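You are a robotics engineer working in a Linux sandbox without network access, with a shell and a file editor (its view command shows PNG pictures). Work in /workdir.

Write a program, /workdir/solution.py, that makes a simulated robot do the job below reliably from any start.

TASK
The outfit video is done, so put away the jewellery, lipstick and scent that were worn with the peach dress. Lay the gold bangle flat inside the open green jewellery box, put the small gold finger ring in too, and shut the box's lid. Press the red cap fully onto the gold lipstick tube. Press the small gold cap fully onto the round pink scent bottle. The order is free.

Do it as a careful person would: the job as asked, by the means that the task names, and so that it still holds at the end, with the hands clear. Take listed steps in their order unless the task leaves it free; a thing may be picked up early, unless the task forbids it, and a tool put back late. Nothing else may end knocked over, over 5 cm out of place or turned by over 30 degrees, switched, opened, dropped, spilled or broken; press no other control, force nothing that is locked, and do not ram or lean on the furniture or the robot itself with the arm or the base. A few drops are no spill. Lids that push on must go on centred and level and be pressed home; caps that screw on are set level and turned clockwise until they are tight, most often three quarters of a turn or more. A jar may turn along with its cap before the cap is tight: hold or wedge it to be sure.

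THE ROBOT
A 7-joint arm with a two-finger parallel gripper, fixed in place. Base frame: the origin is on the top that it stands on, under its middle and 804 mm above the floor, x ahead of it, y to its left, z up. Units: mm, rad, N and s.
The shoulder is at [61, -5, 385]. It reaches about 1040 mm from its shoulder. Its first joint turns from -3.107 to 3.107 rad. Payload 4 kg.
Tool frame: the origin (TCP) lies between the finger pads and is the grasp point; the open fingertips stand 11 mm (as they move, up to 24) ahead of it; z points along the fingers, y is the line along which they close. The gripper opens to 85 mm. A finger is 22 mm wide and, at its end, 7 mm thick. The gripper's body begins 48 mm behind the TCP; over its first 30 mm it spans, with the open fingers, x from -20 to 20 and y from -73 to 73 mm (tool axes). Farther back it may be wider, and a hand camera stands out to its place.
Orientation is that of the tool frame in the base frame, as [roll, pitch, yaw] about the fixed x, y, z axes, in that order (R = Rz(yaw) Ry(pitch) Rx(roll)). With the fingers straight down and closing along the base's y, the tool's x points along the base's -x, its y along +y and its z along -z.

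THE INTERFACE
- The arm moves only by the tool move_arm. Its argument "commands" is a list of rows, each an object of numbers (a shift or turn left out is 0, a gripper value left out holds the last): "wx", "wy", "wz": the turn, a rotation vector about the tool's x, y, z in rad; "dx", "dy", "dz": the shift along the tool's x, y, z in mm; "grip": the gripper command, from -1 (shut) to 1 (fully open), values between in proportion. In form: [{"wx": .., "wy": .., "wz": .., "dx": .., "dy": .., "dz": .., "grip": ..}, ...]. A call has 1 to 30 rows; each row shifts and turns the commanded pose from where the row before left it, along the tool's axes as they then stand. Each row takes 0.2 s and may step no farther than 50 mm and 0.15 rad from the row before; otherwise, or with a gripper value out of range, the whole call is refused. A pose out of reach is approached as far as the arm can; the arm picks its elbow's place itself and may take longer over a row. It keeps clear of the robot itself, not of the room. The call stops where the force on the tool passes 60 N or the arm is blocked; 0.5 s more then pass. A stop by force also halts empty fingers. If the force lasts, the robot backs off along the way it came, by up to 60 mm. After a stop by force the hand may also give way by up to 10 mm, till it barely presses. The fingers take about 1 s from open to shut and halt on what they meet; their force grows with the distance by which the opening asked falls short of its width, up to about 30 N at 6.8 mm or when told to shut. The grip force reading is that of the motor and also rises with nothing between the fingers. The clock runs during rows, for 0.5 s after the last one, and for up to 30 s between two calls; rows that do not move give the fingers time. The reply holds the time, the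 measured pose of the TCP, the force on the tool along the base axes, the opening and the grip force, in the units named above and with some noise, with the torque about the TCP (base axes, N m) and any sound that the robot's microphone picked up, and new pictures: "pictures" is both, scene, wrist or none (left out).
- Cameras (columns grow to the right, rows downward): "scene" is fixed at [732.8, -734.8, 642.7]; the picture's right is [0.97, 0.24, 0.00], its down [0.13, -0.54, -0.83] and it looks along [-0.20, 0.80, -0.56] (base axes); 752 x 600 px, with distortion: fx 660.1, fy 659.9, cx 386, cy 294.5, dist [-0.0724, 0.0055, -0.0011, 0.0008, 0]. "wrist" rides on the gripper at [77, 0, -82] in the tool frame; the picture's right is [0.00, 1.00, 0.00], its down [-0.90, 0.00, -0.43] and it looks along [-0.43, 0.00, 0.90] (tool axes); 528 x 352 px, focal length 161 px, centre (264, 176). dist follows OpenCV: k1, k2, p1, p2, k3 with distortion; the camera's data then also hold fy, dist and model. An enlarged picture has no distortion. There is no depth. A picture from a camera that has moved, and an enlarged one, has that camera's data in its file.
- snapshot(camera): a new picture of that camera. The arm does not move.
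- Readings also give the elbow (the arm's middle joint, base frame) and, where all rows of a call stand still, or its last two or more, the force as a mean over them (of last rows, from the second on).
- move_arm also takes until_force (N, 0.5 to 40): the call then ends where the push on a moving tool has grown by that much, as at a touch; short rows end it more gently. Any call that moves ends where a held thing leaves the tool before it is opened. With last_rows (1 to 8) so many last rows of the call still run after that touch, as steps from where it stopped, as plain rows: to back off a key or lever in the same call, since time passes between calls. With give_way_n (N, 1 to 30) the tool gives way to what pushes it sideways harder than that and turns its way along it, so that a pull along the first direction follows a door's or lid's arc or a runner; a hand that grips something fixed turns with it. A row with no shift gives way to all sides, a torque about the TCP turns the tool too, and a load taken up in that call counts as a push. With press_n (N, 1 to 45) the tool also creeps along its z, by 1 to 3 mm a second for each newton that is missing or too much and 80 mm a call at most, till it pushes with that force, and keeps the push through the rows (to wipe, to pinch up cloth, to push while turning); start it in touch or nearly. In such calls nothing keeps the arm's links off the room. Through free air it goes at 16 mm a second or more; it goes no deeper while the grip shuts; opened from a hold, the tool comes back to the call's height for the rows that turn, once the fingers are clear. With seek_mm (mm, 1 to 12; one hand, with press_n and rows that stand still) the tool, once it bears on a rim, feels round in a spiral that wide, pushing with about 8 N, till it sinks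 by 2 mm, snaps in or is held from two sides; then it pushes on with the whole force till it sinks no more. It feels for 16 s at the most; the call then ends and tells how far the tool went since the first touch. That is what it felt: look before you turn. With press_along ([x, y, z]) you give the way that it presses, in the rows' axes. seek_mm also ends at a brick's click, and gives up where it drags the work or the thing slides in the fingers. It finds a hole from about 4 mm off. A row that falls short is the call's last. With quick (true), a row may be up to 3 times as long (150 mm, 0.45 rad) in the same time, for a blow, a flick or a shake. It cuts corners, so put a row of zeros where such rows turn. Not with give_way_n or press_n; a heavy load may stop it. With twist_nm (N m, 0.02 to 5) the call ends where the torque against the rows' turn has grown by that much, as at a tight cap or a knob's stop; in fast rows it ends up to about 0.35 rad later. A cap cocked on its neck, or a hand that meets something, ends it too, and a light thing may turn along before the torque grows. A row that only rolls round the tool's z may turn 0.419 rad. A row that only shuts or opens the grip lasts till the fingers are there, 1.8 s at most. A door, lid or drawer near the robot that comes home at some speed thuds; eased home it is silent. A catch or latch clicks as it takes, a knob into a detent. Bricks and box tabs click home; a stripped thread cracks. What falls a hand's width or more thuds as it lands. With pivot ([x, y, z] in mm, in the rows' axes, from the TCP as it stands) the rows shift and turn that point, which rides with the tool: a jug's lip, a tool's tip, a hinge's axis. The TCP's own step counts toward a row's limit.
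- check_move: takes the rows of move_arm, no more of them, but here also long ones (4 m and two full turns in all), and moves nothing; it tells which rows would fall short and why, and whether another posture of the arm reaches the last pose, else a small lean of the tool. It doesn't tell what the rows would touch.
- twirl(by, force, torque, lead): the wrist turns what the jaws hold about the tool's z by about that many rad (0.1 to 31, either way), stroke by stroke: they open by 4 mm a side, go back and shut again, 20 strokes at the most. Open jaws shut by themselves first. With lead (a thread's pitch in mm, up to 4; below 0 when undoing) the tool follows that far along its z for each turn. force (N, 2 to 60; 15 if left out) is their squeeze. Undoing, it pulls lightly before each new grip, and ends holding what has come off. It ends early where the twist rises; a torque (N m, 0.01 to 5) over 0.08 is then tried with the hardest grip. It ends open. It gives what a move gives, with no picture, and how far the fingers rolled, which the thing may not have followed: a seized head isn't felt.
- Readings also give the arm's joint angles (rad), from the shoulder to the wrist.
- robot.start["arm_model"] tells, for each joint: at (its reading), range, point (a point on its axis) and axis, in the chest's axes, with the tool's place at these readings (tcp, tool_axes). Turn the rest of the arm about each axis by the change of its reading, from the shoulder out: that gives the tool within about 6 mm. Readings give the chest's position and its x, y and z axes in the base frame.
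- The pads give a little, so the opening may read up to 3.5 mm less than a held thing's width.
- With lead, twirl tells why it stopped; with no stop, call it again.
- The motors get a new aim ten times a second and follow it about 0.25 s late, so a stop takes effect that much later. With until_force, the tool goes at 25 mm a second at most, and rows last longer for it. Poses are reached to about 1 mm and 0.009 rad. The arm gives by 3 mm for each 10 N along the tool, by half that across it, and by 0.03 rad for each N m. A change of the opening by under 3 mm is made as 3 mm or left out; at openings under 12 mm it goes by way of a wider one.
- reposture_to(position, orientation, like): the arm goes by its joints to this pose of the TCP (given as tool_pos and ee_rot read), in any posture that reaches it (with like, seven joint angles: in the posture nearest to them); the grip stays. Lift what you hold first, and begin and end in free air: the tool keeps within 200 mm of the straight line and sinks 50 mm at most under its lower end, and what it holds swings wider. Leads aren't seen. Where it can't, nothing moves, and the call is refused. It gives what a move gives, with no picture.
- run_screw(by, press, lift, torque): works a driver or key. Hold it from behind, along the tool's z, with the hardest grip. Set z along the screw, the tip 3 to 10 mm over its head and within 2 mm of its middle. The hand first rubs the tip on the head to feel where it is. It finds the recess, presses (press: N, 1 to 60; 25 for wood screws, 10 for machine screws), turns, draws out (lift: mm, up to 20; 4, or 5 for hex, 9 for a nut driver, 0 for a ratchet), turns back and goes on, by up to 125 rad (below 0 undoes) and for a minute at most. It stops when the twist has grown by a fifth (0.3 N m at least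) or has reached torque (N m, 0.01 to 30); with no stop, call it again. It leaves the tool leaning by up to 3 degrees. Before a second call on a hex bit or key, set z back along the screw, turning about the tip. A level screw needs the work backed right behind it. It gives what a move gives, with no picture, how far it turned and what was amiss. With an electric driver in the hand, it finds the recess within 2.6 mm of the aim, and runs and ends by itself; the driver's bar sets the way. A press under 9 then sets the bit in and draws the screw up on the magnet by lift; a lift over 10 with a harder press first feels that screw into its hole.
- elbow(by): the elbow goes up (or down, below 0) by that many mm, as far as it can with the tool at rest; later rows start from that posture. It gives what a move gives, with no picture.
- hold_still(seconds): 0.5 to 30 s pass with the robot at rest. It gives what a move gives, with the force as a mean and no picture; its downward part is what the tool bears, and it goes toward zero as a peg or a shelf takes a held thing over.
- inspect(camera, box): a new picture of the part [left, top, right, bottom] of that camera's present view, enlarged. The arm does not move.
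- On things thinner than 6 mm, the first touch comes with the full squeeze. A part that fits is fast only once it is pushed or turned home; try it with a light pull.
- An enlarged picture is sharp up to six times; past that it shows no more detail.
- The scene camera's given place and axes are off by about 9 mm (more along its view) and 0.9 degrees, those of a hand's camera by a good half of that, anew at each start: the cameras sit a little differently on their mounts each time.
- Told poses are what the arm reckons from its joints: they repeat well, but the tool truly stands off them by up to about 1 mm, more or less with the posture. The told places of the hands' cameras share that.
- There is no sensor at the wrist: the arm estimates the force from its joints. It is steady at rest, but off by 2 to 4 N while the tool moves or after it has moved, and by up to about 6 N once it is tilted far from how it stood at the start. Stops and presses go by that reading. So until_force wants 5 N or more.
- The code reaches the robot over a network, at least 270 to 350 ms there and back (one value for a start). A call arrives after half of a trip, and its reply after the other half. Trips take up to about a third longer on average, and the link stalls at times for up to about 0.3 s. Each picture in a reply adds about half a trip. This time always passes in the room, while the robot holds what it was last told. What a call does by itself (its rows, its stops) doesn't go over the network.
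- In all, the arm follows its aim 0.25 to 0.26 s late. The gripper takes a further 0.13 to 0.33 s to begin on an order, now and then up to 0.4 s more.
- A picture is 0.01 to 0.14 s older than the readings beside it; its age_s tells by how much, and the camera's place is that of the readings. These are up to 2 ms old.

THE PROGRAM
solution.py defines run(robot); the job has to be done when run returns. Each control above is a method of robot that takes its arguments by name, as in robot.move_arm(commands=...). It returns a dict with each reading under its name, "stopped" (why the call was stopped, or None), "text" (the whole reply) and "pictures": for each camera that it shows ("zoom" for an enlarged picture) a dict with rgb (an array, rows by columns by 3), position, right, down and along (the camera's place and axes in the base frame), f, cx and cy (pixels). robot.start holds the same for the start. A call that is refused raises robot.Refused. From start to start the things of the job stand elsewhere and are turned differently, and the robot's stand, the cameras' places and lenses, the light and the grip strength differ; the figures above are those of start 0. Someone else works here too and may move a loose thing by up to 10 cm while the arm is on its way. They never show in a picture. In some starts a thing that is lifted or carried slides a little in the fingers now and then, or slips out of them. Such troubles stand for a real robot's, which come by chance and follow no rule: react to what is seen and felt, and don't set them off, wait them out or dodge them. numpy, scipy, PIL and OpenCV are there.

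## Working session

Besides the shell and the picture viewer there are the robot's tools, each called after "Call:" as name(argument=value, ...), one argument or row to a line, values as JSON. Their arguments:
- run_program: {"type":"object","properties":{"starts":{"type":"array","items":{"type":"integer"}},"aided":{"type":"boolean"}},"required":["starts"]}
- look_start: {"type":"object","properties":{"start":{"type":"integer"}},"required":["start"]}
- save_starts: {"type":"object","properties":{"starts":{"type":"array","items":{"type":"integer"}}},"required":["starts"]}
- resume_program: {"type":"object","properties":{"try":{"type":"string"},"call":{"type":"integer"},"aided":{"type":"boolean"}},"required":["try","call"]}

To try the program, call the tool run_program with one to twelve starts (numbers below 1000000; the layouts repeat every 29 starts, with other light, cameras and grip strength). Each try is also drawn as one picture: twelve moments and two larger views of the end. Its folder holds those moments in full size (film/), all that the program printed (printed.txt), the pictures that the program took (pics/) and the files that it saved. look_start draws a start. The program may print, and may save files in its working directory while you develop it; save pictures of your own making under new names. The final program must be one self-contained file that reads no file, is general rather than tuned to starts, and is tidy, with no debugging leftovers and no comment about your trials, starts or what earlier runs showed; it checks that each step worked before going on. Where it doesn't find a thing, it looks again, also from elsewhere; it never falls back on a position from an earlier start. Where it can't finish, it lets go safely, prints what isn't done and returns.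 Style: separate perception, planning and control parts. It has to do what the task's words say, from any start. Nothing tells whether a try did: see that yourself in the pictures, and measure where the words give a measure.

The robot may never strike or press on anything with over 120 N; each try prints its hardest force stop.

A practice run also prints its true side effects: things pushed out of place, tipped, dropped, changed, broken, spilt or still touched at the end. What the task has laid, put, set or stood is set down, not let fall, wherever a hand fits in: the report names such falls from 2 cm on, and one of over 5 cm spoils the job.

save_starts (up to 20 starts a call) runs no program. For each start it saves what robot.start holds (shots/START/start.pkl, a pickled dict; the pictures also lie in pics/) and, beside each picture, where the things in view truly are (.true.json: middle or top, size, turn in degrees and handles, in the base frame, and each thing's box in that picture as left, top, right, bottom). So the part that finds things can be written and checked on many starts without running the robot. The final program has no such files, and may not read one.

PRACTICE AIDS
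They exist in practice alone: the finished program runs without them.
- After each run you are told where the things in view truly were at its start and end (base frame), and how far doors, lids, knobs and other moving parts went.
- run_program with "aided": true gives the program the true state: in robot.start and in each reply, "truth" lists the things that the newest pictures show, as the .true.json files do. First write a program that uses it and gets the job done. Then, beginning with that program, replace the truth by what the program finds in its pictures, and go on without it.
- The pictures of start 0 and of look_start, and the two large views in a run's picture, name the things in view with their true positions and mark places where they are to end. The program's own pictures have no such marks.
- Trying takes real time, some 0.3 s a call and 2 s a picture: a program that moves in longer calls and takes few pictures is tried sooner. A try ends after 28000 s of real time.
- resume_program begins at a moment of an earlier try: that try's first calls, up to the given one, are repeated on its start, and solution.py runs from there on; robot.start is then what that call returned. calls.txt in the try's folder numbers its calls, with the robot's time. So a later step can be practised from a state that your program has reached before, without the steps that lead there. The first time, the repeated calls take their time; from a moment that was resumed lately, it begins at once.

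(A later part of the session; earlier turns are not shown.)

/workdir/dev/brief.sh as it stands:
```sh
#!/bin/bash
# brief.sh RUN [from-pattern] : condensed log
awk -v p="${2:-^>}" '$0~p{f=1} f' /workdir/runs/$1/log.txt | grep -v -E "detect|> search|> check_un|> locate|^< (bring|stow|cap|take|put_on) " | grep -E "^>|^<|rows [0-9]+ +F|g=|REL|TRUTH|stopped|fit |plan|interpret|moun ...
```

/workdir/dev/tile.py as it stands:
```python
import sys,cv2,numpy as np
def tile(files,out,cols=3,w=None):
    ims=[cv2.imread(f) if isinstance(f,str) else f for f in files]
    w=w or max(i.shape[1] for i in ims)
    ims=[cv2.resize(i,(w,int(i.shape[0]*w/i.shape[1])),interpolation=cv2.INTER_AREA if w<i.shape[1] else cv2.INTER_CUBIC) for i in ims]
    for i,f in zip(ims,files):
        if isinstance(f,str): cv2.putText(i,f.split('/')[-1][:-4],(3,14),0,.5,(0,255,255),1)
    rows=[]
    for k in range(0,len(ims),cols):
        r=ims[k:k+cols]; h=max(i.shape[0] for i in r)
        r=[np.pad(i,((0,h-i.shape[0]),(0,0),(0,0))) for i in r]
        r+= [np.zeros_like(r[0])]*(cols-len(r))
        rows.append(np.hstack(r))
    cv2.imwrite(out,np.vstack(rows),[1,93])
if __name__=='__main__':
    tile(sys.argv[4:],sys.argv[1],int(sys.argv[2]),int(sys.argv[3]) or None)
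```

```bash
cd /workdir && dev/brief.sh 019_start8 "detect" | head -120 | grep -v "put_back"
```

```text
 #7 t 28.3 rows 1 g=-0.29 [499.3, 193.3, 359.9] [-3.142, 0.0, 0.414] f [1.8, -1.8, -1.6] w 30.4 
 #10 fit jewellery box 1 sup 0.79 [703.1 -33.04 -0.91] moved [ 2.17 1.84 -0.91] rot [0. 0. 3.69] lid 100.9 ERR [ 0.1 1.96 -0.91] tilt 0
 #13 fit scent bottle 1 sup 0.98 [300.87 82.42 0.58] moved [0.32 0.24 0.58] ERR [-3.13 0.42 -1.22] tilt 0
 #16 fit lipstick 1 sup 0.94 [953.83 92.59 -0.38] moved [ 0.2 -0.1 -0.38] ERR [-2.17 1.59 -1.58] tilt 0
 #19 fit red cap 1 sup 0.99 [978.24 -18.26 -0.71] moved [-0.28 0.14 -0.71] ERR [-1.76 1.74 -1.11] tilt 0
 #22 fit bangle 1 sup 0.91 [467.21 61.29 0.06] moved [-0.17 0.16 0.06] ERR [-2.79 1.29 -0.14] tilt 0
 #25 fit gold cap 1 sup 1.00 [287.37 -77.25 -1.12] moved [-0.37 0.25 -1.12] ERR [-2.63 2.75 -1.87] tilt 0
 #28 fit ring 1 sup 0.98 [388.92 76.87 -0.84] moved [-0.31 -0.08 -0.84] ERR [-3.08 0.87 -0.94] tilt 0
> calibrate #28
 #30 fit ring 1 sup 1.00 [390.9 78.21 -1.99] moved [-0.02 0.55 -1.14] ERR [-1.1 2.21 -2.09] tilt 0
 #32 fit ring 1 sup 0.99 [391.21 77.81 -3.44] moved [-0.09 0.33 -2.6 ] ERR [-0.79 1.81 -3.54] tilt 0
 #34 fit ring 1 sup 0.98 [388.87 77.26 -3.17] moved [-0.33 -0.09 -2.33] ERR [-3.13 1.26 -3.27] tilt 0
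 #36 fit ring 1 sup 0.96 [389.84 74.92 -2.91] moved [ 0.26 -0.16 -2.07] ERR [-2.16 -1.08 -3.01] tilt 0
 #38 fit ring 1 sup 1.00 [390.49 75.53 -1.64] moved [ 0.1 0.02 -0.79] ERR [-1.51 -0.47 -1.74] tilt 0
 #40 fit ring 1 sup 1.00 [389.34 77.69 -1.79] moved [-0.29 0.07 -0.95] ERR [-2.66 1.69 -1.89] tilt 0
 #42 fit ring 1 sup 1.00 [389.63 77.29 -2.56] moved [ 0.47 -0.53 -1.72] ERR [-2.37 1.29 -2.66] tilt 0
 #44 fit ring 1 sup 0.99 [389.54 79.06 -1.8 ] moved [ 0.08 0.59 -0.95] ERR [-2.46 3.06 -1.9 ] tilt 0
 #46 fit ring 1 sup 0.99 [389.15 77.76 -1.21] moved [-0.03 0.02 -0.36] ERR [-2.85 1.76 -1.31] tilt 0
 #48 fit ring 1 sup 1.00 [390.24 77.04 -3.3 ] moved [ 0.53 -0.35 -2.46] ERR [-1.76 1.04 -3.4 ] tilt 0
 #51 fit ring 1 sup 0.99 [390.27 77.67 -2.18] moved [ 0.17 0.42 -1.33] ERR [-1.73 1.67 -2.28] tilt 0
mount [ 0.77 0.74 -1.04] [ 0.23 0. -0.04] [390.58 77.06 2.04] [0.33 1.04 0.11 0.74 0.3 0.16 0.2 1.41 0.33 0.95 0.9 ]
 #54 fit bangle 1 sup 0.92 [469.17 62.62 -0.58] moved [-0.11 0.46 -0.64] ERR [-0.83 2.62 -0.78] tilt 0
 #56 fit bangle 1 sup 0.92 [468.92 62.47 -1. ] moved [ 0.05 0.37 -1.07] ERR [-1.08 2.47 -1.2 ] tilt 0
 #58 fit bangle 1 sup 0.92 [467.01 61.8 -0.95] moved [-0.14 0.1 -1.01] ERR [-2.99 1.8 -1.15] tilt 0
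 #60 fit bangle 1 sup 0.92 [467.46 59.3 -0.77] moved [ 0.11 0.02 -0.84] ERR [-2.54 -0.7 -0.97] tilt 0
 #62 fit bangle 1 sup 0.91 [468.31 59.83 -0.65] moved [ 0.23 0.05 -0.72] ERR [-1.69 -0.17 -0.85] tilt 0
 #64 fit bangle 1 sup 0.91 [467.69 61.7 -0.94] moved [-0.29 -0.12 -1.01] ERR [-2.31 1.7 -1.14] tilt 0
 #66 fit bangle 1 sup 0.88 [467.84 62. -1.85] moved [ 0.46 -0.63 -1.91] ERR [-2.16 2. -2.05] tilt 0
 #68 fit bangle 1 sup 0.90 [467.38 62.83 -0.63] moved [ 0. 0.32 -0.7 ] ERR [-2.62 2.83 -0.83] tilt 0
 #70 fit bangle 1 sup 0.89 [467.25 62.12 -0.59] moved [-0.19 -0.04 -0.66] ERR [-2.75 2.12 -0.79] tilt 0
 #72 fit bangle 1 sup 0.92 [468.17 61.99 -2.15] moved [ 0.4 -0.47 -2.21] ERR [-1.83 1.99 -2.35] tilt 0
 #74 fit bangle 1 sup 0.92 [467.9 61.79 -0.71] moved [ 0.13 0.37 -0.77] ERR [-2.1 1.79 -0.91] tilt 0
mount [ 0.79 -0.6 0.32] [ 0.1 -0.05 0.1 ] [468.41 61.29 3.23] [0.12 0.25 0.02 0.83 0.15 0.75 0.81 0.4 0.15 0.49 0.97]
 #77 fit gold cap 1 sup 0.99 [290.3 -76.83 -1.73] moved [-0.11 0.26 -0.61] ERR [ 0.3 3.17 -2.48] tilt 0
 #79 fit gold cap 1 sup 1.00 [290.34 -77.93 -9. ] moved [ 0.61 0.92 -7.88] ERR [ 0.34 2.07 -9.75] tilt 0
 #81 fit gold cap 1 sup 1.00 [286.82 -78.65 -9.19] moved [-0.74 0.37 -8.07] ERR [-3.18 1.35 -9.94] tilt 0
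 #83 fit gold cap 1 sup 1.00 [287.83 -82.17 -3.73] moved [ 0.18 -0.2 -2.61] ERR [-2.17 -2.17 -4.48] tilt 0
 #85 fit gold cap 1 sup 1.00 [288.75 -81.96 -1.42] moved [-0.12 -0.12 -0.3 ] ERR [-1.25 -1.96 -2.17] tilt 0
 #87 fit gold cap 1 sup 0.99 [288.51 -79.58 -1.6 ] moved [-0.11 0.2 -0.48] ERR [-1.49 0.42 -2.35] tilt 0
 #89 fit gold cap 1 sup 0.96 [288.16 -79.08 -1.12] moved [ 0.21 0.12 -0. ] ERR [-1.84 0.92 -1.87] tilt 0
mount [-0.48 -1.56 1.9 ] [0.1 0.02 0.32] [288.9 -79.77 10.66] [1.05 0.12 0.04 0.64 0.18 1.75 0.02]
< calibrate SETBACK the hand camera could not be calibrated
 #96 t 227.2 rows 1 g=-0.29 [515.1, -152.5, 360.1] [3.138, -0.001, -0.323] f [0.0, -0.2, 0.3] w 30.4 
 #99 fit jewellery box 1 sup 0.98 [700.19 -33.47 0.62] moved [-1.04 1.89 0.62] rot [0. 0. 3.73] lid 99.5 ERR [-2.81 1.53 0.62] tilt 0
 #102 fit scent bottle 1 sup 0.98 [300.81 82.03 0.66] moved [ 0.23 -0.08 0.66] ERR [-3.19 0.03 -1.14] tilt 0
 #105 fit lipstick 1 sup 0.93 [954.23 91.95 -0.05] moved [ 0.05 0.11 -0.05] ERR [-1.77 0.95 -1.25] tilt 0
 #108 fit red cap 1 sup 0.98 [978.16 -18.82 -0.6 ] moved [-0.29 -0.07 -0.6 ] ERR [-1.84 1.18 -1. ] tilt 0
 #111 fit bangle 1 sup 0.91 [467.27 60.9 0.07] moved [-0.21 -0.11 0.07] ERR [-2.73 0.9 -0.13] tilt 0
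 #114 fit gold cap 1 sup 1.00 [287.11 -77.84 -1.02] moved [-0.53 0.15 -1.02] ERR [-2.89 2.16 -1.77] tilt 0
 #117 fit ring 1 sup 1.00 [389.15 76.57 -0.93] moved [-0.35 -0.09 -0.93] ERR [-2.85 0.57 -1.03] tilt 0
> calibrate #117
 #119 fit ring 1 sup 1.00 [390.94 78.02 -1.76] moved [-0.17 0.35 -0.83] ERR [-1.06 2.02 -1.86] tilt 0
 #121 fit ring 1 sup 0.96 [391.11 77.89 -3.18] moved [ 0.02 0.37 -2.25] ERR [-0.89 1.89 -3.28] tilt 0
 #123 fit ring 1 sup 0.99 [388.63 76.96 -3.26] moved [-0.43 -0.01 -2.33] ERR [-3.37 0.96 -3.36] tilt 0
 #125 fit ring 1 sup 0.98 [389.76 74.84 -3.23] moved [ 0.06 -0.31 -2.3 ] ERR [-2.24 -1.16 -3.33] tilt 0
 #127 fit ring 1 sup 1.00 [390.48 75.12 -1.64] moved [-0.12 -0.09 -0.7 ] ERR [-1.52 -0.88 -1.74] tilt 0
 #129 fit ring 1 sup 0.99 [389.17 77.26 -1.91] moved [-0.13 0.06 -0.98] ERR [-2.83 1.26 -2.01] tilt 0
 #131 fit ring 1 sup 0.99 [389.98 76.95 -2.67] moved [ 0.32 -0.39 -1.74] ERR [-2.02 0.95 -2.77] tilt 0
 #133 fit ring 1 sup 1.00 [389.19 78.47 -1.72] moved [-0.05 0.33 -0.79] ERR [-2.81 2.47 -1.82] tilt 0
 #135 fit ring 1 sup 1.00 [388.95 77.68 -1.3 ] moved [ 0.04 0.08 -0.37] ERR [-3.05 1.68 -1.4 ] tilt 0
 #137 fit ring 1 sup 0.99 [390.34 77.03 -3.02] moved [ 0.45 -0.48 -2.09] ERR [-1.66 1.03 -3.12] tilt 0
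 #140 fit ring 1 sup 1.00 [389.55 77.13 -2.65] moved [ 0. 0.43 -1.72] ERR [-2.45 1.13 -2.75] tilt 0
mount [ 0.97 0.05 -0.2 ] [ 0.15 -0.06 0.16] [390.27 76.64 2.54] [0.04 0.28 0.3 0.19 0.54 0.42 0.23 0.29 0.19 0.71 0.21]
> stow bangle #142
 #145 fit bangle 1 sup 0.91 [468.1 60.19 -0.09] moved [-0.46 0.12 -0.74] ERR [-1.9 0.19 -0.29] tilt 0
> bring bangle jewellery box #145
 #148 fit jewellery box 1 sup 0.98 [701.03 -34.16 1.2 ] moved [-0.96 1.17 0.55] rot [0. 0. 3.58] lid 99.7 ERR [-1.97 0.84 1.2 ] tilt 0
 plan plan_transfer [495.98 76.29 24.04] twist -1.22 tilt 0 span 446 
 plan plan_transfer [708.28 -16.57 31.33] twist -0.17 tilt 0 span 650 
> measure jewellery box #148
 #152 fit jewellery box 2 sup 0.75 [701.85 -34.63 -0.7 ] moved [-1.24 0.07 -1.9 ] rot [0. 0. 0.06] lid 100.1 ERR [-1.15 0.37 -0.7 ] tilt 0
 plan plan_transfer [495.98 76.29 24.04] twist -1.22 tilt 0 span 446 
 plan plan_transfer [709.08 -17.04 29.43] twist -0.17 tilt 0 span 651 
> take #152
 #153 t 339.9 rows 1 g=-0.48 [671.9, -62.3, 244.8] [-3.138, -0.002, -0.201] f [1.5, -0.4, -0.2] w 22.4 
> measure bangle #153
 #157 fit bangle 2 sup 0.88 [468.41 60.98 -0.16] moved [ 0.04 -0.08 -0.07] ERR [-1.59 0.98 -0.36] tilt 0
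 #159 fit bangle 1 sup 0.91 [468.29 60.88 -0.29] moved [-0.12 -0.1 -0.13] ERR [-1.71 0.88 -0.49] tilt 0
 #160 t 352.6 rows 5 F [497.3, 76.4, 24.5] [3.14, -0.002, -1.049] f [0.8, -0.4, 0.9] w 22.4 stopped in row 5: the force on the tool changed by as much as was asked
 #161 t 354.3 rows 1 g=-1.00 [497.0, 76.6, 24.7] [3.14, -0.002, -1.049] f [0.4, -0.6, 0.6] w 8.0 
 #163 fit bangle 1 sup 0.74 [ 0.14 32.55 25.15] moved [ 0. -0.8 0. ] INHAND
 #163 fit bangle 1 sup 0.77 [-0.32 32.55 25.3 ] moved [-0.45 -0.01 0.15] rot [-0.16 -0.23 -0.03] INHAND
 #164 REL bangle [ 1.37 30.59 21.48] believed [ 0.15 32.56 22.35] tilt 0 
 #165 REL bangle [ 0.29 31.25 23.51] believed [ 0.15 32.56 22.35] tilt 3 SLID
 #166 fit jewellery box 1 sup 0.32 [702.49 -35. -0.73] moved [ 0.64 -0.36 -0.02] rot [ 0. 0. -0.21] lid 100.1 ERR [-0.51 0. -0.73] tilt 0
< check_unmoved SETBACK the jewellery box is not where it was
 #167 fit bangle 1 sup 0.70 [-1.05 32.45 27.79] moved [-0.73 -0.03 2.48] rot [ 1.32 -0.03 -0.02] INHAND
> set_down #168
 #170 t 372.9 rows 9 F [497.4, 77.5, 24.7] [3.115, -0.004, -1.052] f [0.0, -1.2, 1.0] w 7.6 stopped in row 9: the force on the tool changed by as much as was asked
 #172 t 375.4 rows 1 g=-0.65 [497.5, 77.8, 25.7] [3.115, -0.004, -1.052] f [0.1, -0.8, 0.0] w 14.4 
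> stow bangle #174
 #177 interpret (array([469.07, 61.56, 2.26]), 'axis', array([0., 0., 1.]), 'ERR [-1.93 0.56 -0.74] tilt 0')
 #181 interpret (array([470.55, 61.65, 4.77]), 'axis', array([0., 0., 1.]), 'ERR [-0.45 0.65 1.77] tilt 0')
> bring bangle jewellery box #181
 #184 fit jewellery box 1 sup 0.98 [701.12 -34.33 1.23] moved [-0.24 1.34 0.58] rot [0. 0. 3.59] lid 99.7 ERR [-1.88 0.67 1.23] tilt 0
 plan plan_transfer [498.43 77.75 26.11] twist -1.22 tilt 0 span 448 
 plan plan_transfer [708.36 -16.74 31.37] twist -0.17 tilt 0 span 650 
> measure jewellery box #184
 #188 fit jewellery box 2 sup 0.74 [701.71 -34.76 -0.32] moved [-0.45 -0.16 -1.55] rot [0. 0. 0.03] lid 100.0 ERR [-1.29 0.24 -0.32] tilt 0
 plan plan_transfer [498.43 77.75 26.11] twist -1.22 tilt 0 span 448 
 plan plan_transfer [708.94 -17.17 29.82] twist -0.17 tilt 0 span 651 
> take #188
 #189 t 409.8 rows 1 g=-0.48 [671.9, -62.4, 244.4] [3.138, 0.002, -0.201] f [1.2, -0.1, -0.7] w 21.6 
> measure bangle #189
 #193 fit bangle 2 sup 0.92 [469.08 62.13 -0.33] moved [ 0.15 0.69 -2.3 ] ERR [-1.92 1.13 -0.53] tilt 0
 #195 fit bangle 1 sup 0.91 [469.18 62.38 -0.29] moved [0.1 0.25 0.03] ERR [-1.82 1.38 -0.49] tilt 0
 #196 t 422.6 rows 5 F [495.8, 78.4, 24.8] [-3.14, -0.007, -1.047] f [0.0, 0.4, 0.2] w 21.6 stopped in row 5: the force on the tool changed by as much as was asked
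 #197 t 424.2 rows 1 g=-1.00 [496.3, 78.5, 25.0] [-3.14, -0.007, -1.047] f [0.3, 0.6, -0.1] w 8.0 
 #199 fit bangle 1 sup 0.44 [ 0.94 32.29 25.43] moved [ 0. -0.41 0. ] INHAND
 #199 fit bangle 1 sup 0.77 [-0.5 32.65 25.56] moved [-1.42 0.35 0.13] rot [-0.2 -0.46 -0.13] INHAND
 #200 REL bangle [ 0.45 30.88 21.59] believed [ 0.96 32.29 22.63] tilt 0 
 #202 fit jewellery box 1 sup 0.76 [702.29 -34.84 -0.48] moved [ 0.58 -0.08 -0.16] rot [ 0. 0. -0.01] lid 100.0 ERR [-0.71 0.16 -0.48] tilt 0
 #203 fit bangle 1 sup 0.75 [-0.52 32.63 25.55] moved [-0.03 -0.02 -0.01] rot [-0.07 0.13 -0.24] INHAND
> set_down #204
 #205 t 440.2 rows 13 F [708.9, -16.6, 31.0] [-3.14, -0.011, -0.206] f [0.7, 0.9, -0.1] w 8.0 stopped in row 13: the force on the tool changed by as much as was aske
 #207 t 442.7 rows 1 g=-0.65 [708.9, -16.3, 32.0] [-3.14, -0.012, -0.206] f [0.6, 1.0, -0.5] w 14.8 
> measure bangle #208
 #212 fit bangle 2 sup 0.90 [702.39 -46.71 6.67] moved [ 0.26 -0.18 0.99] ERR [-1.61 0.29 0.47] tilt 0
> stow ring #212
```

```bash
cd /workdir && dev/brief.sh 019_start8 "> stow ring" | grep -v -E "> measure|> bring|g=-0.11|> take" | head -62; python dev/tile.py /tmp/t.png 2 640 runs/019_start8/o166_jew*.jpg runs/019_start8/o202_jew*.jpg $(ls runs/019_start8/o*_jew*.jpg | tail -4)
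```

```text
> stow ring #212
 #215 fit ring 1 sup 1.00 [390.15 76.11 -0.72] moved [-0.55 -0.16 -1.36] ERR [-1.85 0.11 -0.82] tilt 0
 #218 fit jewellery box 1 sup 0.99 [701. -34.29 1.06] moved [-0.13 1.45 0.41] rot [0. 0. 3.57] lid 99.6 ERR [-2. 0.71 1.06] tilt 0
 plan plan_transfer [390.15 76.11 23.29] twist -0.75 tilt 0 span 343 
 plan plan_transfer [702.39 -46.71 31.07] twist 0.13 tilt 0 span 646 
 #222 fit jewellery box 2 sup 0.72 [702.1 -34.81 -0.7 ] moved [-0.03 0.56 -1.76] rot [0. 0. 0.1] lid 100.3 ERR [-0.9 0.19 -0.7 ] tilt 0
 plan plan_transfer [390.15 76.11 23.29] twist -0.75 tilt 0 span 343 
 plan plan_transfer [702.39 -46.71 29.31] twist 0.14 tilt 0 span 646 
 #227 fit ring 2 sup 0.99 [390.67 76. 0.16] moved [ 0.24 -0.18 0.88] ERR [-1.33 -0. 0.06] tilt 0
 #229 fit ring 1 sup 0.98 [390.44 76.22 -0.32] moved [-0.24 0.22 -0.48] ERR [-1.56 0.22 -0.42] tilt 0
 #230 t 481.6 rows 5 F [390.7, 75.6, 23.1] [3.141, 0.005, -0.523] f [1.3, -0.3, 1.9] w 37.6 stopped in row 5: the force on the tool changed by as much as was asked
 #231 t 483.5 rows 1 g=-1.00 [390.9, 76.1, 24.3] [3.14, 0.004, -0.525] f [1.0, -1.6, 3.1] w 24.8 
 #233 fit ring 1 sup 0.88 [ 0.22 1.36 24.11] moved [0. 0.26 0. ] INHAND
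 #233 fit ring 1 sup 0.97 [-1.18 1.37 25.95] moved [-1.36 0.02 1.83] rot [ 0.05 -1.15 0.48] INHAND
 #234 REL ring [ 0.66 -0.13 22.7 ] believed [ 0.21 1.36 22.21] tilt 0 
 #236 fit jewellery box 1 sup 0.38 [701.72 -35.33 -0.62] moved [-0.38 -0.53 0.09] rot [0. 0. 0.1] lid 100.3 ERR [-1.28 -0.33 -0.62] tilt 0
< check_unmoved SETBACK the jewellery box is not where it was
> put_back #236
 #237 fit ring 1 sup 0.97 [-1.72 1.38 26.73] moved [-0.52 0.01 0.78] rot [-0.08 -0.75 0.65] INHAND
> set_down #238
 #240 t 503.4 rows 9 F [391.8, 76.8, 24.3] [-3.142, 0.002, -0.531] f [1.5, -0.3, 0.4] w 24.8 stopped in row 8: the force on the tool changed by as much as was asked
 #242 t 505.9 rows 1 g=-0.25 [391.5, 76.5, 25.4] [3.136, 0.006, -0.524] f [1.1, -0.1, -0.6] w 32.4 
> stow ring #244
 #247 interpret (array([390.15, 76.24, 0.66]), 'axis', array([0., 0., 1.]), 'ERR [-1.85 0.24 -1.34] tilt 0')
 #251 interpret (array([392.28, 76.92, 4.19]), 'axis', array([0., 0., 1.]), 'ERR [0.28 0.92 2.19] tilt 0')
 #255 fit jewellery box 1 sup 0.98 [700.83 -34.11 1.25] moved [-0.58 1.37 0.61] rot [0. 0. 3.57] lid 99.7 ERR [-2.17 0.89 1.25] tilt 0
 plan plan_transfer [392.28 76.92 26.3 ] twist -0.75 tilt 0 span 345 
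 plan plan_transfer [702.39 -46.71 31.26] twist 0.13 tilt 0 span 646 
 #259 fit jewellery box 2 sup 0.70 [702.25 -34.82 -0.34] moved [-0.77 0.36 -1.59] rot [0. 0. 0.06] lid 100.1 ERR [-0.75 0.18 -0.34] tilt 0
 plan plan_transfer [392.28 76.92 26.3 ] twist -0.75 tilt 0 span 345 
 plan plan_transfer [706.38 -46.46 29.68] twist 0.14 tilt 0 span 650 
 #264 fit ring 2 sup 0.98 [390.62 76.37 -0.18] moved [-0.62 0.85 -2.47] ERR [-1.38 0.37 -0.28] tilt 0
 #266 fit ring 1 sup 0.98 [390.75 76.69 -0.51] moved [ 0.14 0.32 -0.33] ERR [-1.25 0.69 -0.61] tilt 0
 #267 t 552.9 rows 5 F [391.4, 76.3, 23.2] [-3.138, -0.003, -0.522] f [1.1, -0.4, 0.5] w 38.4 stopped in row 5: the force on the tool changed by as much as was asked
 #268 t 554.6 rows 1 g=-1.00 [391.1, 76.0, 24.5] [-3.14, -0.002, -0.52] f [-0.3, -1.4, 3.4] w 24.4 
 #270 fit ring 1 sup 0.65 [-0.18 1.42 24.54] moved [0. 0.48 0. ] INHAND
 #270 fit ring 1 sup 0.94 [-0.76 1.42 25.93] moved [-0.56 -0. 1.39] rot [-0.12 -0.82 0.3 ] INHAND
 #271 REL ring [ 1.47 -0.11 22. ] believed [-0.17 1.42 22.64] tilt 0 
 #272 REL ring [-16.83 -37.24 138.63] believed [-0.17 1.42 22.64] tilt 0 SLID
 #272 t 566.6 rows 23 [563.7, 145.4, 140.6] [3.14, 0.005, -0.101] f [0.7, -1.0, -1.7] w 0.0 thud stopped in row 13: the held thing left the tool
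> stow ring #272
 #275 interpret (array([547.95, 183.98, 1.03]), 'axis', array([0., 0., 1.]), 'ERR [-2.05 -0.02 -0.97] tilt 0')
 #279 interpret (array([549.2 , 184.11, 3.68]), 'axis', array([0., 0., 1.]), 'ERR [-0.8 0.11 1.68] tilt 0')
 #282 fit jewellery box 1 sup 0.98 [701.05 -34.04 1.15] moved [-0.23 1.57 0.51] rot [0. 0. 3.59] lid 99.7 ERR [-1.95 0.96 1.15] tilt 0
 plan plan_transfer [549.2 184.11 25.79] twist -0.10 tilt 0 span 525 
 plan plan_transfer [702.39 -46.71 31.16] twist 0.14 tilt 0 span 646 
 #286 fit jewellery box 2 sup 0.72 [702.26 -34.87 -0.73] moved [ 0.08 0.24 -1.88] rot [0. 0. 0.06] lid 100.3 ERR [-0.74 0.13 -0.73] tilt 0
 plan plan_transfer [549.2 184.11 25.79] twist -0.10 tilt 0 span 525 
 plan plan_transfer [702.39 -46.71 29.28] twist 0.14 tilt 0 span 646 
 #291 fit ring 2 sup 0.98 [548.79 183.82 -1. ] moved [-0.58 0.34 -2.78] ERR [-1.21 -0.18 -1.1 ] tilt 0
 #294 fit ring 1 sup 0.98 [548.55 183.35 -0.87] moved [-0.24 -0.47 0.13] ERR [-1.45 -0.65 -0.97] tilt 0
 #295 t 608.9 rows 5 F [548.6, 184.3, 23.4] [3.141, 0.0, 0.269] f [1.4, 0.1, 0.5] w 38.0 stopped in row 5: the force on the tool changed by as much as was asked
 #296 t 610.5 rows 1 g=-1.00 [548.9, 184.5, 24.5] [3.141, 0.0, 0.269] f [1.3, -0.5, 2.6] w 24.8 
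 #298 fit ring 1 sup 0.76 [-0.5 1.38 25.53] moved [ 0. -0.41 0. ] INHAND
 #298 fit ring 1 sup 0.96 [-1.12 1.35 25.77] moved [-0.61 -0.04 0.24] rot [-0. -0.46 0.18] INHAND
 #299 REL ring [ 0.61 0.04 22.5 ] believed [-0.5 1.39 23.63] tilt 0 
 #302 fit jewellery box 1 sup 0.29 [700.93 -35.49 -0.63] moved [-1.33 -0.62 0.1 ] rot [0. 0. 0.53] lid 100.3 ERR [-2.07 -0.49 -0.63] tilt 0
< check_unmoved SETBACK the jewellery box is not where it was
> put_back #302
 #303 fit ring 1 sup 0.98 [-1.45 1.36 26.22] moved [-0.3 0.02 0.45] rot [-0.05 -0.93 0.28] INHAND
< put_back SETBACK the ring cannot be put back
> put_back #303
```

View /tmp/t.png

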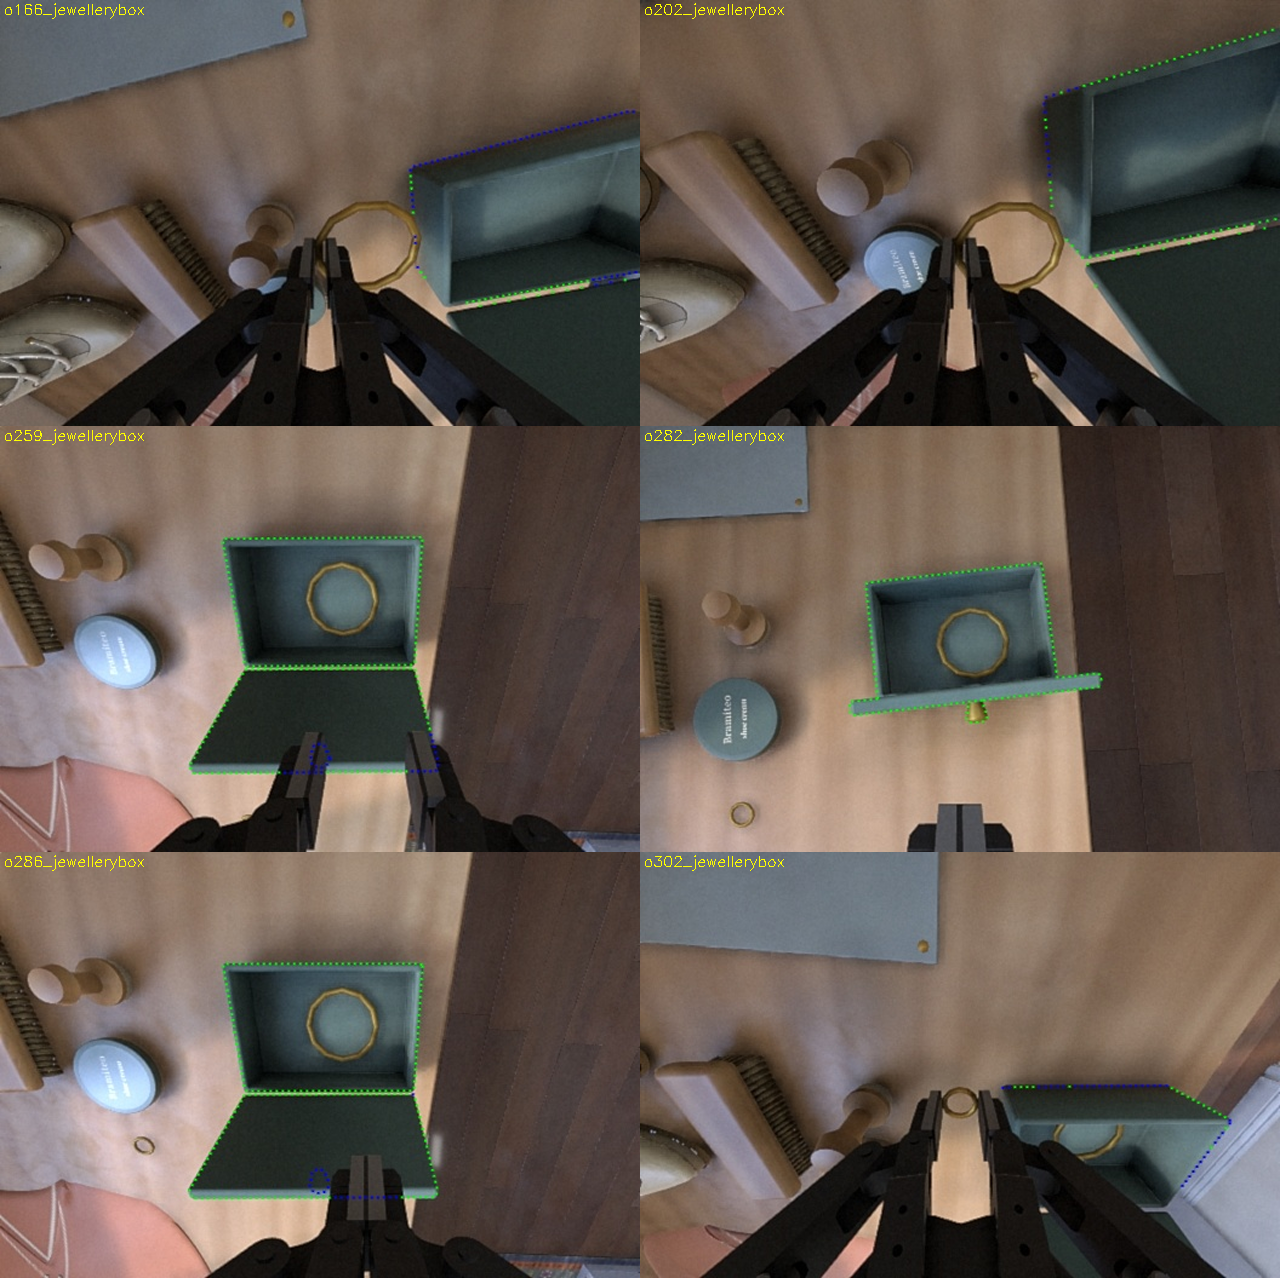

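```bash
cd /workdir && for f in runs/01[0-9]_*/log.txt; do grep -B1 "left the tool" $f | grep -v "g=-1" | grep REL | sed -e "s#^#$(dirname $f | cut -d/ -f2) #" | cut -c1-130; done; echo; for f in runs/01[679]_*/log.txt; do grep -A1 "^> check_unmoved" $f | grep " fit " | awk '{for(i=1;i<=NF;i++) if($i=="sup") printf "%s:%s ", $3, $(i+1)}'; echo; done; grep -h "^mount" runs/01[0-9]_*/log.txt | sed 's/  */ /g'
```

```text
016_start20    #127 REL ring [ 23.64  23.09 268.08] believed [ 1.4  -0.31 21.34] tilt 180 SLID
016_start5    #124 REL ring [-17.98 -16.5  108.07] believed [-1.91 -0.16 22.86] tilt 0 SLID
016_start5    #161 REL ring [  1.3  -29.37 107.49] believed [ 0.12 -0.23 22.27] tilt 0 SLID
016_start5    #216 REL ring [-0.92 11.73 91.66] believed [ 0.19  0.09 22.34] tilt 180 SLID
017_start5    #114 REL ring [ 16.54 -18.08 108.05] believed [-1.16 -0.18 22.3 ] tilt 0 SLID
018_start12    #65 REL ring [-12.41 -13.07  36.92] believed [-7.91 -0.87 22.28] tilt 0 
018_start12    #81 REL ring [-12.72 -15.55  38.61] believed [-8.04 -1.01 22.34] tilt 0 
018_start12    #244 REL ring [-7.65  6.99 31.75] believed [-6.73 -0.88 22.45] tilt 0 SLID
018_start12    #260 REL ring [-9.87 -9.07 37.59] believed [-10.15  -2.66  26.34] tilt 0 
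019_start10    #170 REL red cap [55.37  4.74 71.65] believed [ 0.83  1.18 19.63] tilt 89 
019_start13    #169 REL red cap [ 24.14  19.22 101.88] believed [-1.03  0.68 19.8 ] tilt 0 SLID
019_start15    #227 REL ring [-86.72 111.11 215.87] believed [ 6.33 -0.56 23.48] tilt 94 SLID
019_start8    #272 REL ring [-16.83 -37.24 138.63] believed [-0.17  1.42 22.64] tilt 0 SLID




bangle:0.88 jewellery:0.86 ring:0.99 ring:0.97 ring:0.96 ring:0.98 red:0.90 lipstick:0.97 gold:0.94 scent:0.75 
bangle:0.88 jewellery:0.74 ring:0.95 jewellery:0.80 jewellery:0.68 red:0.96 lipstick:1.00 gold:0.98 scent:0.99 
bangle:0.89 jewellery:0.61 ring:0.99 ring:0.99 jewellery:0.68 jewellery:1.00 red:1.00 lipstick:0.99 gold:0.86 scent:0.99 
bangle:0.89 jewellery:0.56 ring:0.94 jewellery:0.60 jewellery:0.85 red:0.99 red:0.93 red:1.00 lipstick:0.99 red:1.00 lipstick:0.99 gold:1.00 scent:0.99 
bangle:0.90 jewellery:0.86 ring:1.00 jewellery:0.88 jewellery:0.62 red:0.98 lipstick:0.99 gold:0.93 scent:0.99 
bangle:0.90 jewellery:0.95 ring:0.96 jewellery:1.00 jewellery:0.94 red:1.00 red:1.00 lipstick:0.98 gold:1.00 scent:0.99 
bangle:0.90 jewellery:0.57 ring:0.98 ring:0.98 ring:0.96 ring:1.00 ring:1.00 ring:1.00 red:0.88 lipstick:0.97 gold:0.98 scent:0.78 
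bangle:0.89 jewellery:0.97 ring:1.00 jewellery:0.81 jewellery:0.96 red:1.00 lipstick:1.00 gold:1.00 scent:0.98 
bangle:0.91 jewellery:0.32 bangle:0.91 jewellery:0.76 ring:0.98 jewellery:0.38 ring:0.98 ring:0.98 jewellery:0.29 
mount [-5.21 1.64 -3.58] [0.55 0.42 0.04] [484.48 189.02 -2.13] [0.09 0.11 0.15 0.87 0.32 0.16 0.05 0.11 0.35 0.23 0.25 0.31]
mount [ 2.24 -2.36 -5.17] [-0.09 -0.64 -0.3 ] [647.72 215.58 1.66] [0.14 0.02 0.15 0.05 0.16 0.12 0.16 0.06 0.18 0.06 0.22 0.08]
mount [ 1.26 1.7 -7.07] [-0.2 0.34 0.1 ] [ 585.56 -280.98 -2.13] [0.05 0.1 0.16 0.28 0.08 0.14 0.06 0.23 0.46 0.14 0.19 0.36]
mount [-3.83 2.15 -3.33] [-0.04 -0.32 0.01] [664.86 -58.51 -1.89] [0.15 0.39 0.13 0.32 0.3 0.05 0.04 0.15 0.22 0.15 0.23 0.16]
mount [ 4.4 0.11 -1.64] [0.33 0.32 0.29] [ 620.06 -317.1 -1.16] [0.1 0.06 0.1 0.14 0.23 0.32 0.08 0.29 0.07 0.07 0.5 0.1 ]
mount [ 1.32 1.69 -7.07] [-0.2 0.33 0.11] [ 585.52 -281. -2.1 ] [0.24 0.16 0.19 0.1 0.41 0.13 0.23 0.11 0.07 0.07 0.19 0.33]
mount [-3.61 0.28 -5.24] [0.41 0.29 0.35] [ 679.28 -130.23 -2.55] [0.09 0.63 0.08 0.24 0.31 0.09 0.25 0.31 0.23 0.05 0.17 0.47]
mount [-2.09 2.11 -3.35] [-0.1 0.2 -0.22] [615.78 -69.48 1.62] [0.19 0.07 0.02 0.18 0.15 0.29 0.07 0.18 0.06 0.14 0.15]
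mount [ 1.14 1.81 -7.14] [-0.19 0.36 0.13] [ 585.56 -280.99 -2.22] [0.24 0.12 0.18 0.09 0.28 0.18 0.31 0.21 0.08 0.1 0.16 0.37]
mount [-3.36 0.18 -4.89] [0.43 0.22 0.46] [ 679.38 -130.34 -2.95] [0.07 0.18 0.1 0.08 0.16 0.12 0.49 0.43 0.51 0.13 0.31 0.51]
mount [ 1.6 -2.13 -5.61] [-0.09 -0.53 -0.3 ] [647.68 215.53 1.92] [0.13 0.13 0.33 0.13 0.02 0.08 0.07 0.08 0.22 0.04 0.08 0.29]
mount [-0.74 -3.14 5.7 ] [ 0.02 -0.11 0.01] [ 580.33 -109.44 -2. ] [0.21 0.17 0.13 0.3 0.11 0.16 0.08 0.03 0.06 0.15 0.22 0.13]
mount [ 1.2 -3.73 -5.87] [-0.62 0.35 -0.11] [716.91 -18.44 -1.48] [0.12 0.08 0.06 0.1 0.16 0.1 0.08 0.15 0.38 0.37 0.15 0.42]
mount [-1.82 4.07 0.07] [ 0.39 -0.09 -0.49] [ 607.38 -168.74 -0.94] [0.13 0.13 0.16 0.16 0.18 0.15 0.13 0.11 0.13 0.05 0.21 0.14]
mount [-1.99 2.07 -3.48] [-0.11 0.21 -0.27] [615.8 -69.52 1.75] [0.15 0.04 0.08 0.22 0.19 0.26 0.06 0.16 0.08 0.1 0.09]
mount [-1.79 4.24 -4.67] [-0.34 -0.57 0.01] [614.03 -42.81 -2.82] [0.37 0.39 0.08 0.34 0.15 0.29 0.26 0.12 0.58 0.12 0.05 0.49]
mount [ 0.77 0.74 -1.04] [ 0.23 0. -0.04] [390.58 77.06 2.04] [0.33 1.04 0.11 0.74 0.3 0.16 0.2 1.41 0.33 0.95 0.9 ]
mount [ 0.79 -0.6 0.32] [ 0.1 -0.05 0.1 ] [468.41 61.29 3.23] [0.12 0.25 0.02 0.83 0.15 0.75 0.81 0.4 0.15 0.49 0.97]
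mount [-0.48 -1.56 1.9 ] [0.1 0.02 0.32] [288.9 -79.77 10.66] [1.05 0.12 0.04 0.64 0.18 1.75 0.02]
mount [ 0.97 0.05 -0.2 ] [ 0.15 -0.06 0.16] [390.27 76.64 2.54] [0.04 0.28 0.3 0.19 0.54 0.42 0.23 0.29 0.19 0.71 0.21]
```

```bash
cd /workdir && awk '/> put_on/{f=1} f' runs/019_start10/log.txt | sed -e 's/q \[[^]]*\]//; s/; the commanded.*//; s/  */ /g' | grep -v detect | cut -c1-150 | sed -n 12,75p
```

```text
 plan plan_transfer [310.04 114.96 63.01] twist -0.97 tilt 15 span 313 
> measure lipstick #154 cpu 17
 #155 t 291.2 rows 17 [331.0, 142.1, 179.6] [3.136, 0.264, -0.785] f [-0.3, -1.5, 0.3] w 30.4 
 #157 t 293.7 rows 6 [282.3, 92.5, 179.2] [-3.136, 0.259, -0.784] f [0.9, 1.0, -0.1] w 30.4 
 #158 fit lipstick 2 sup 0.88 [306.76 118.47 -3.32] moved [ 0.12 -0.29 1.12] rot [0. 0. 0.] ERR [-0.24 -0.53 -0.52] tilt 0
 plan plan_transfer [384.7 215.52 34.86] twist 0.17 tilt 15 span 471 
 plan plan_transfer [310.36 114.87 64.13] twist -0.97 tilt 15 span 313 
> take #158 cpu 18
 #159 t 296.1 rows 1 g=-0.18 [282.4, 92.7, 179.0] [-3.138, 0.259, -0.784] f [0.8, 1.1, -0.2] w 35.3 
> measure red cap #159 cpu 18
 #160 t 300.5 rows 18 [348.5, 227.6, 137.4] [-3.136, 0.262, 0.786] f [-1.3, -0.3, 0.1] w 35.3 
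 #162 t 303.1 rows 6 [398.1, 178.0, 137.3] [3.136, 0.26, 0.78] f [-1.8, 1.3, 0.8] w 35.3 
 #163 fit red cap 2 sup 0.99 [381.42 212.45 -3.55] moved [0.29 0.23 0.53] rot [0. 0. 0.] ERR [-0.58 0.45 0.05] tilt 0
 #164 t 305.3 rows 5 [385.0, 216.0, 90.0] [-3.142, 0.269, 0.789] f [-0.5, 0.8, 1.5] w 35.3 
> check_unmoved #164 cpu 18
 #165 fit red cap 1 sup 0.99 [381.76 212.76 -3.16] moved [0.34 0.31 0.4 ] rot [0. 0. 0.] ERR [-0.24 0.76 0.44] tilt 0
 #166 t 308.9 rows 11 F [384.8, 215.8, 34.8] [-3.14, 0.258, 0.789] f [-0.7, 0.8, 1.7] w 35.3 
 #167 t 310.5 rows 1 g=-1.00 [384.7, 215.8, 35.0] [-3.14, 0.258, 0.789] f [-0.7, 0.9, 1.7] w 19.4 
 #169 fit red cap 1 sup 0.59 [ 5.8 1.18 38.59] moved [0. 1. 0.] rot [0. 0. 0.] INHAND
 #169 fit red cap 1 sup 0.75 [ 6.5 0.29 37.69] moved [ 1.08 -0.27 -0.99] rot [ 1.77 -1.13 -0.45] INHAND
 #170 REL red cap [55.37 4.74 71.65] believed [ 0.83 1.18 19.63] tilt 89 
 #170 t 313.1 rows 3 [385.0, 216.4, 89.5] [-3.137, 0.26, 0.782] f [-0.1, 0.8, -0.5] w 0.0 stopped in row 3: the held thing left the tool
< take SETBACK the arm stopped in row 3: the held thing left the tool
< bring SETBACK the arm stopped in row 3: the held thing left the tool
< put_on SETBACK the arm stopped in row 3: the held thing left the tool
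< cap SETBACK the arm stopped in row 3: the held thing left the tool
 #171 TRUTH red lipstick cap [413.0, 238.0, 6.0] (#170) -> [410.0, 235.0, 6.0] tilt 90
 #171 t 314.1 rows 1 [385.5, 216.1, 102.2] [-3.137, 0.258, 0.782] f [-0.3, 1.0, -1.2] w 0.0 
> cap red cap #171 cpu 18
> seated red cap #171 cpu 18
> put_on red cap #171 cpu 18
> stand_up red cap #171 cpu 18
> locate red cap #171 cpu 18
> search red cap #171 cpu 18
 #172 t 317.0 rows 10 [408.8, 229.7, 271.0] [3.14, 0.178, 0.581] f [-1.3, 0.7, -0.5] w 0.0 
 #174 interpret (array([409.88, 235.2 , 5.68]), 'axis', array([0.77, 0.64, 0. ]), 'ERR [-0.12 0.2 -0.32] tilt 90')
 #175 t 320.5 rows 8 [420.9, 242.9, 132.1] [-3.138, 0.349, 0.595] f [0.1, -0.1, 0.5] w 0.0 
 #177 t 325.1 rows 16 [431.0, 216.9, 130.1] [-3.14, 0.52, -0.977] f [0.1, 0.4, -0.1] w 0.0 
 #178 interpret (array([409.94, 235.48, 5.81]), 'axis', array([0.77, 0.64, 0. ]), 'ERR [-0.06 0.48 -0.19] tilt 90')
 plan plan_righting [417.85 242.07 23.66] twist 0.07 tilt 33 span 609 cost 2.37
 plan plan_righting [418.86 220.02 26.01] twist 2.10 tilt 57 span 524 cost 2.37
> take #178 cpu 18
 #179 t 327.4 rows 1 g=-0.18 [431.0, 216.9, 129.9] [-3.14, 0.52, -0.975] f [0.2, 0.4, -0.2] w 35.0 
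> measure red cap #179 cpu 18
 #180 t 331.7 rows 17 [412.2, 282.3, 117.8] [-3.14, 0.576, 0.691] f [-0.9, -0.2, 0.3] w 35.0 
 #182 t 334.2 rows 6 [457.6, 228.1, 118.1] [-3.138, 0.574, 0.698] f [-1.6, 1.3, 0.6] w 35.0 
 #183 fit red cap 2 sup 1.00 [395.36 223.41 6.34] moved [0.75 0.16 0.53] rot [0. 0. 0.06] ERR [0.4 0.97 0.34] tilt 90
 #184 t 336.8 rows 6 [418.4, 242.8, 59.8] [3.141, 0.576, 0.696] f [-1.0, 0.3, 1.2] w 35.0 
> check_unmoved #184 cpu 19
 #185 fit red cap 1 sup 0.93 [395.26 223.26 6.16] moved [-0.1 -0.15 -0.18] rot [0. 0. 0.] ERR [0.3 0.82 0.16] tilt 90
 #186 t 339.7 rows 8 F [417.9, 242.9, 23.7] [3.141, 0.576, 0.696] f [-0.9, 0.3, 1.3] w 35.0 
 #187 t 341.4 rows 1 g=-1.00 [418.2, 243.0, 24.5] [-3.141, 0.574, 0.696] f [-0.8, 0.2, 2.0] w 18.6 
 #189 fit red cap 1 sup 0.67 [-14.74 -0.17 31.59] moved [ 0. -0.77 0. ] rot [0. 0. 0.] INHAND
 #189 fit red cap 1 sup 0.69 [-15.49 0.07 32.55] moved [-0.62 0.09 1.17] rot [-0.23 -0.73 -0.39] INHAND
 #190 REL red cap [ 0.29 -0.06 21.73] believed [ 1.73 -0.15 20.95] tilt 91 
 #190 t 343.7 rows 2 [418.0, 242.5, 58.3] [3.14, 0.583, 0.697] f [-0.8, 0.2, 1.0] w 18.6 
 #191 t 350.4 rows 29 [419.3, 220.0, 60.7] [3.14, -0.999, 2.093] f [0.3, -2.7, 0.6] w 18.6 
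> set_down #191 cpu 19
 #192 t 353.1 rows 10 F [419.6, 220.7, 27.2] [-3.141, -0.998, 2.091] f [-0.1, -2.1, 2.5] w 18.6 stopped in row 9: the force on the tool changed by as 
 #193 t 354.3 rows 1 [419.6, 220.6, 28.3] [3.141, -0.996, 2.091] f [-0.4, -1.9, 1.1] w 18.6 
 #194 t 355.7 rows 1 g=-0.36 [419.7, 220.6, 28.3] [3.141, -0.996, 2.091] f [-0.4, -1.9, 1.2] w 27.4 
 #195 t 357.0 rows 2 [418.2, 219.7, 61.3] [-3.142, -0.993, 2.098] f [-0.4, -1.2, -0.9] w 27.4 
> locate red cap #195 cpu 19
> search red cap #195 cpu 19
```

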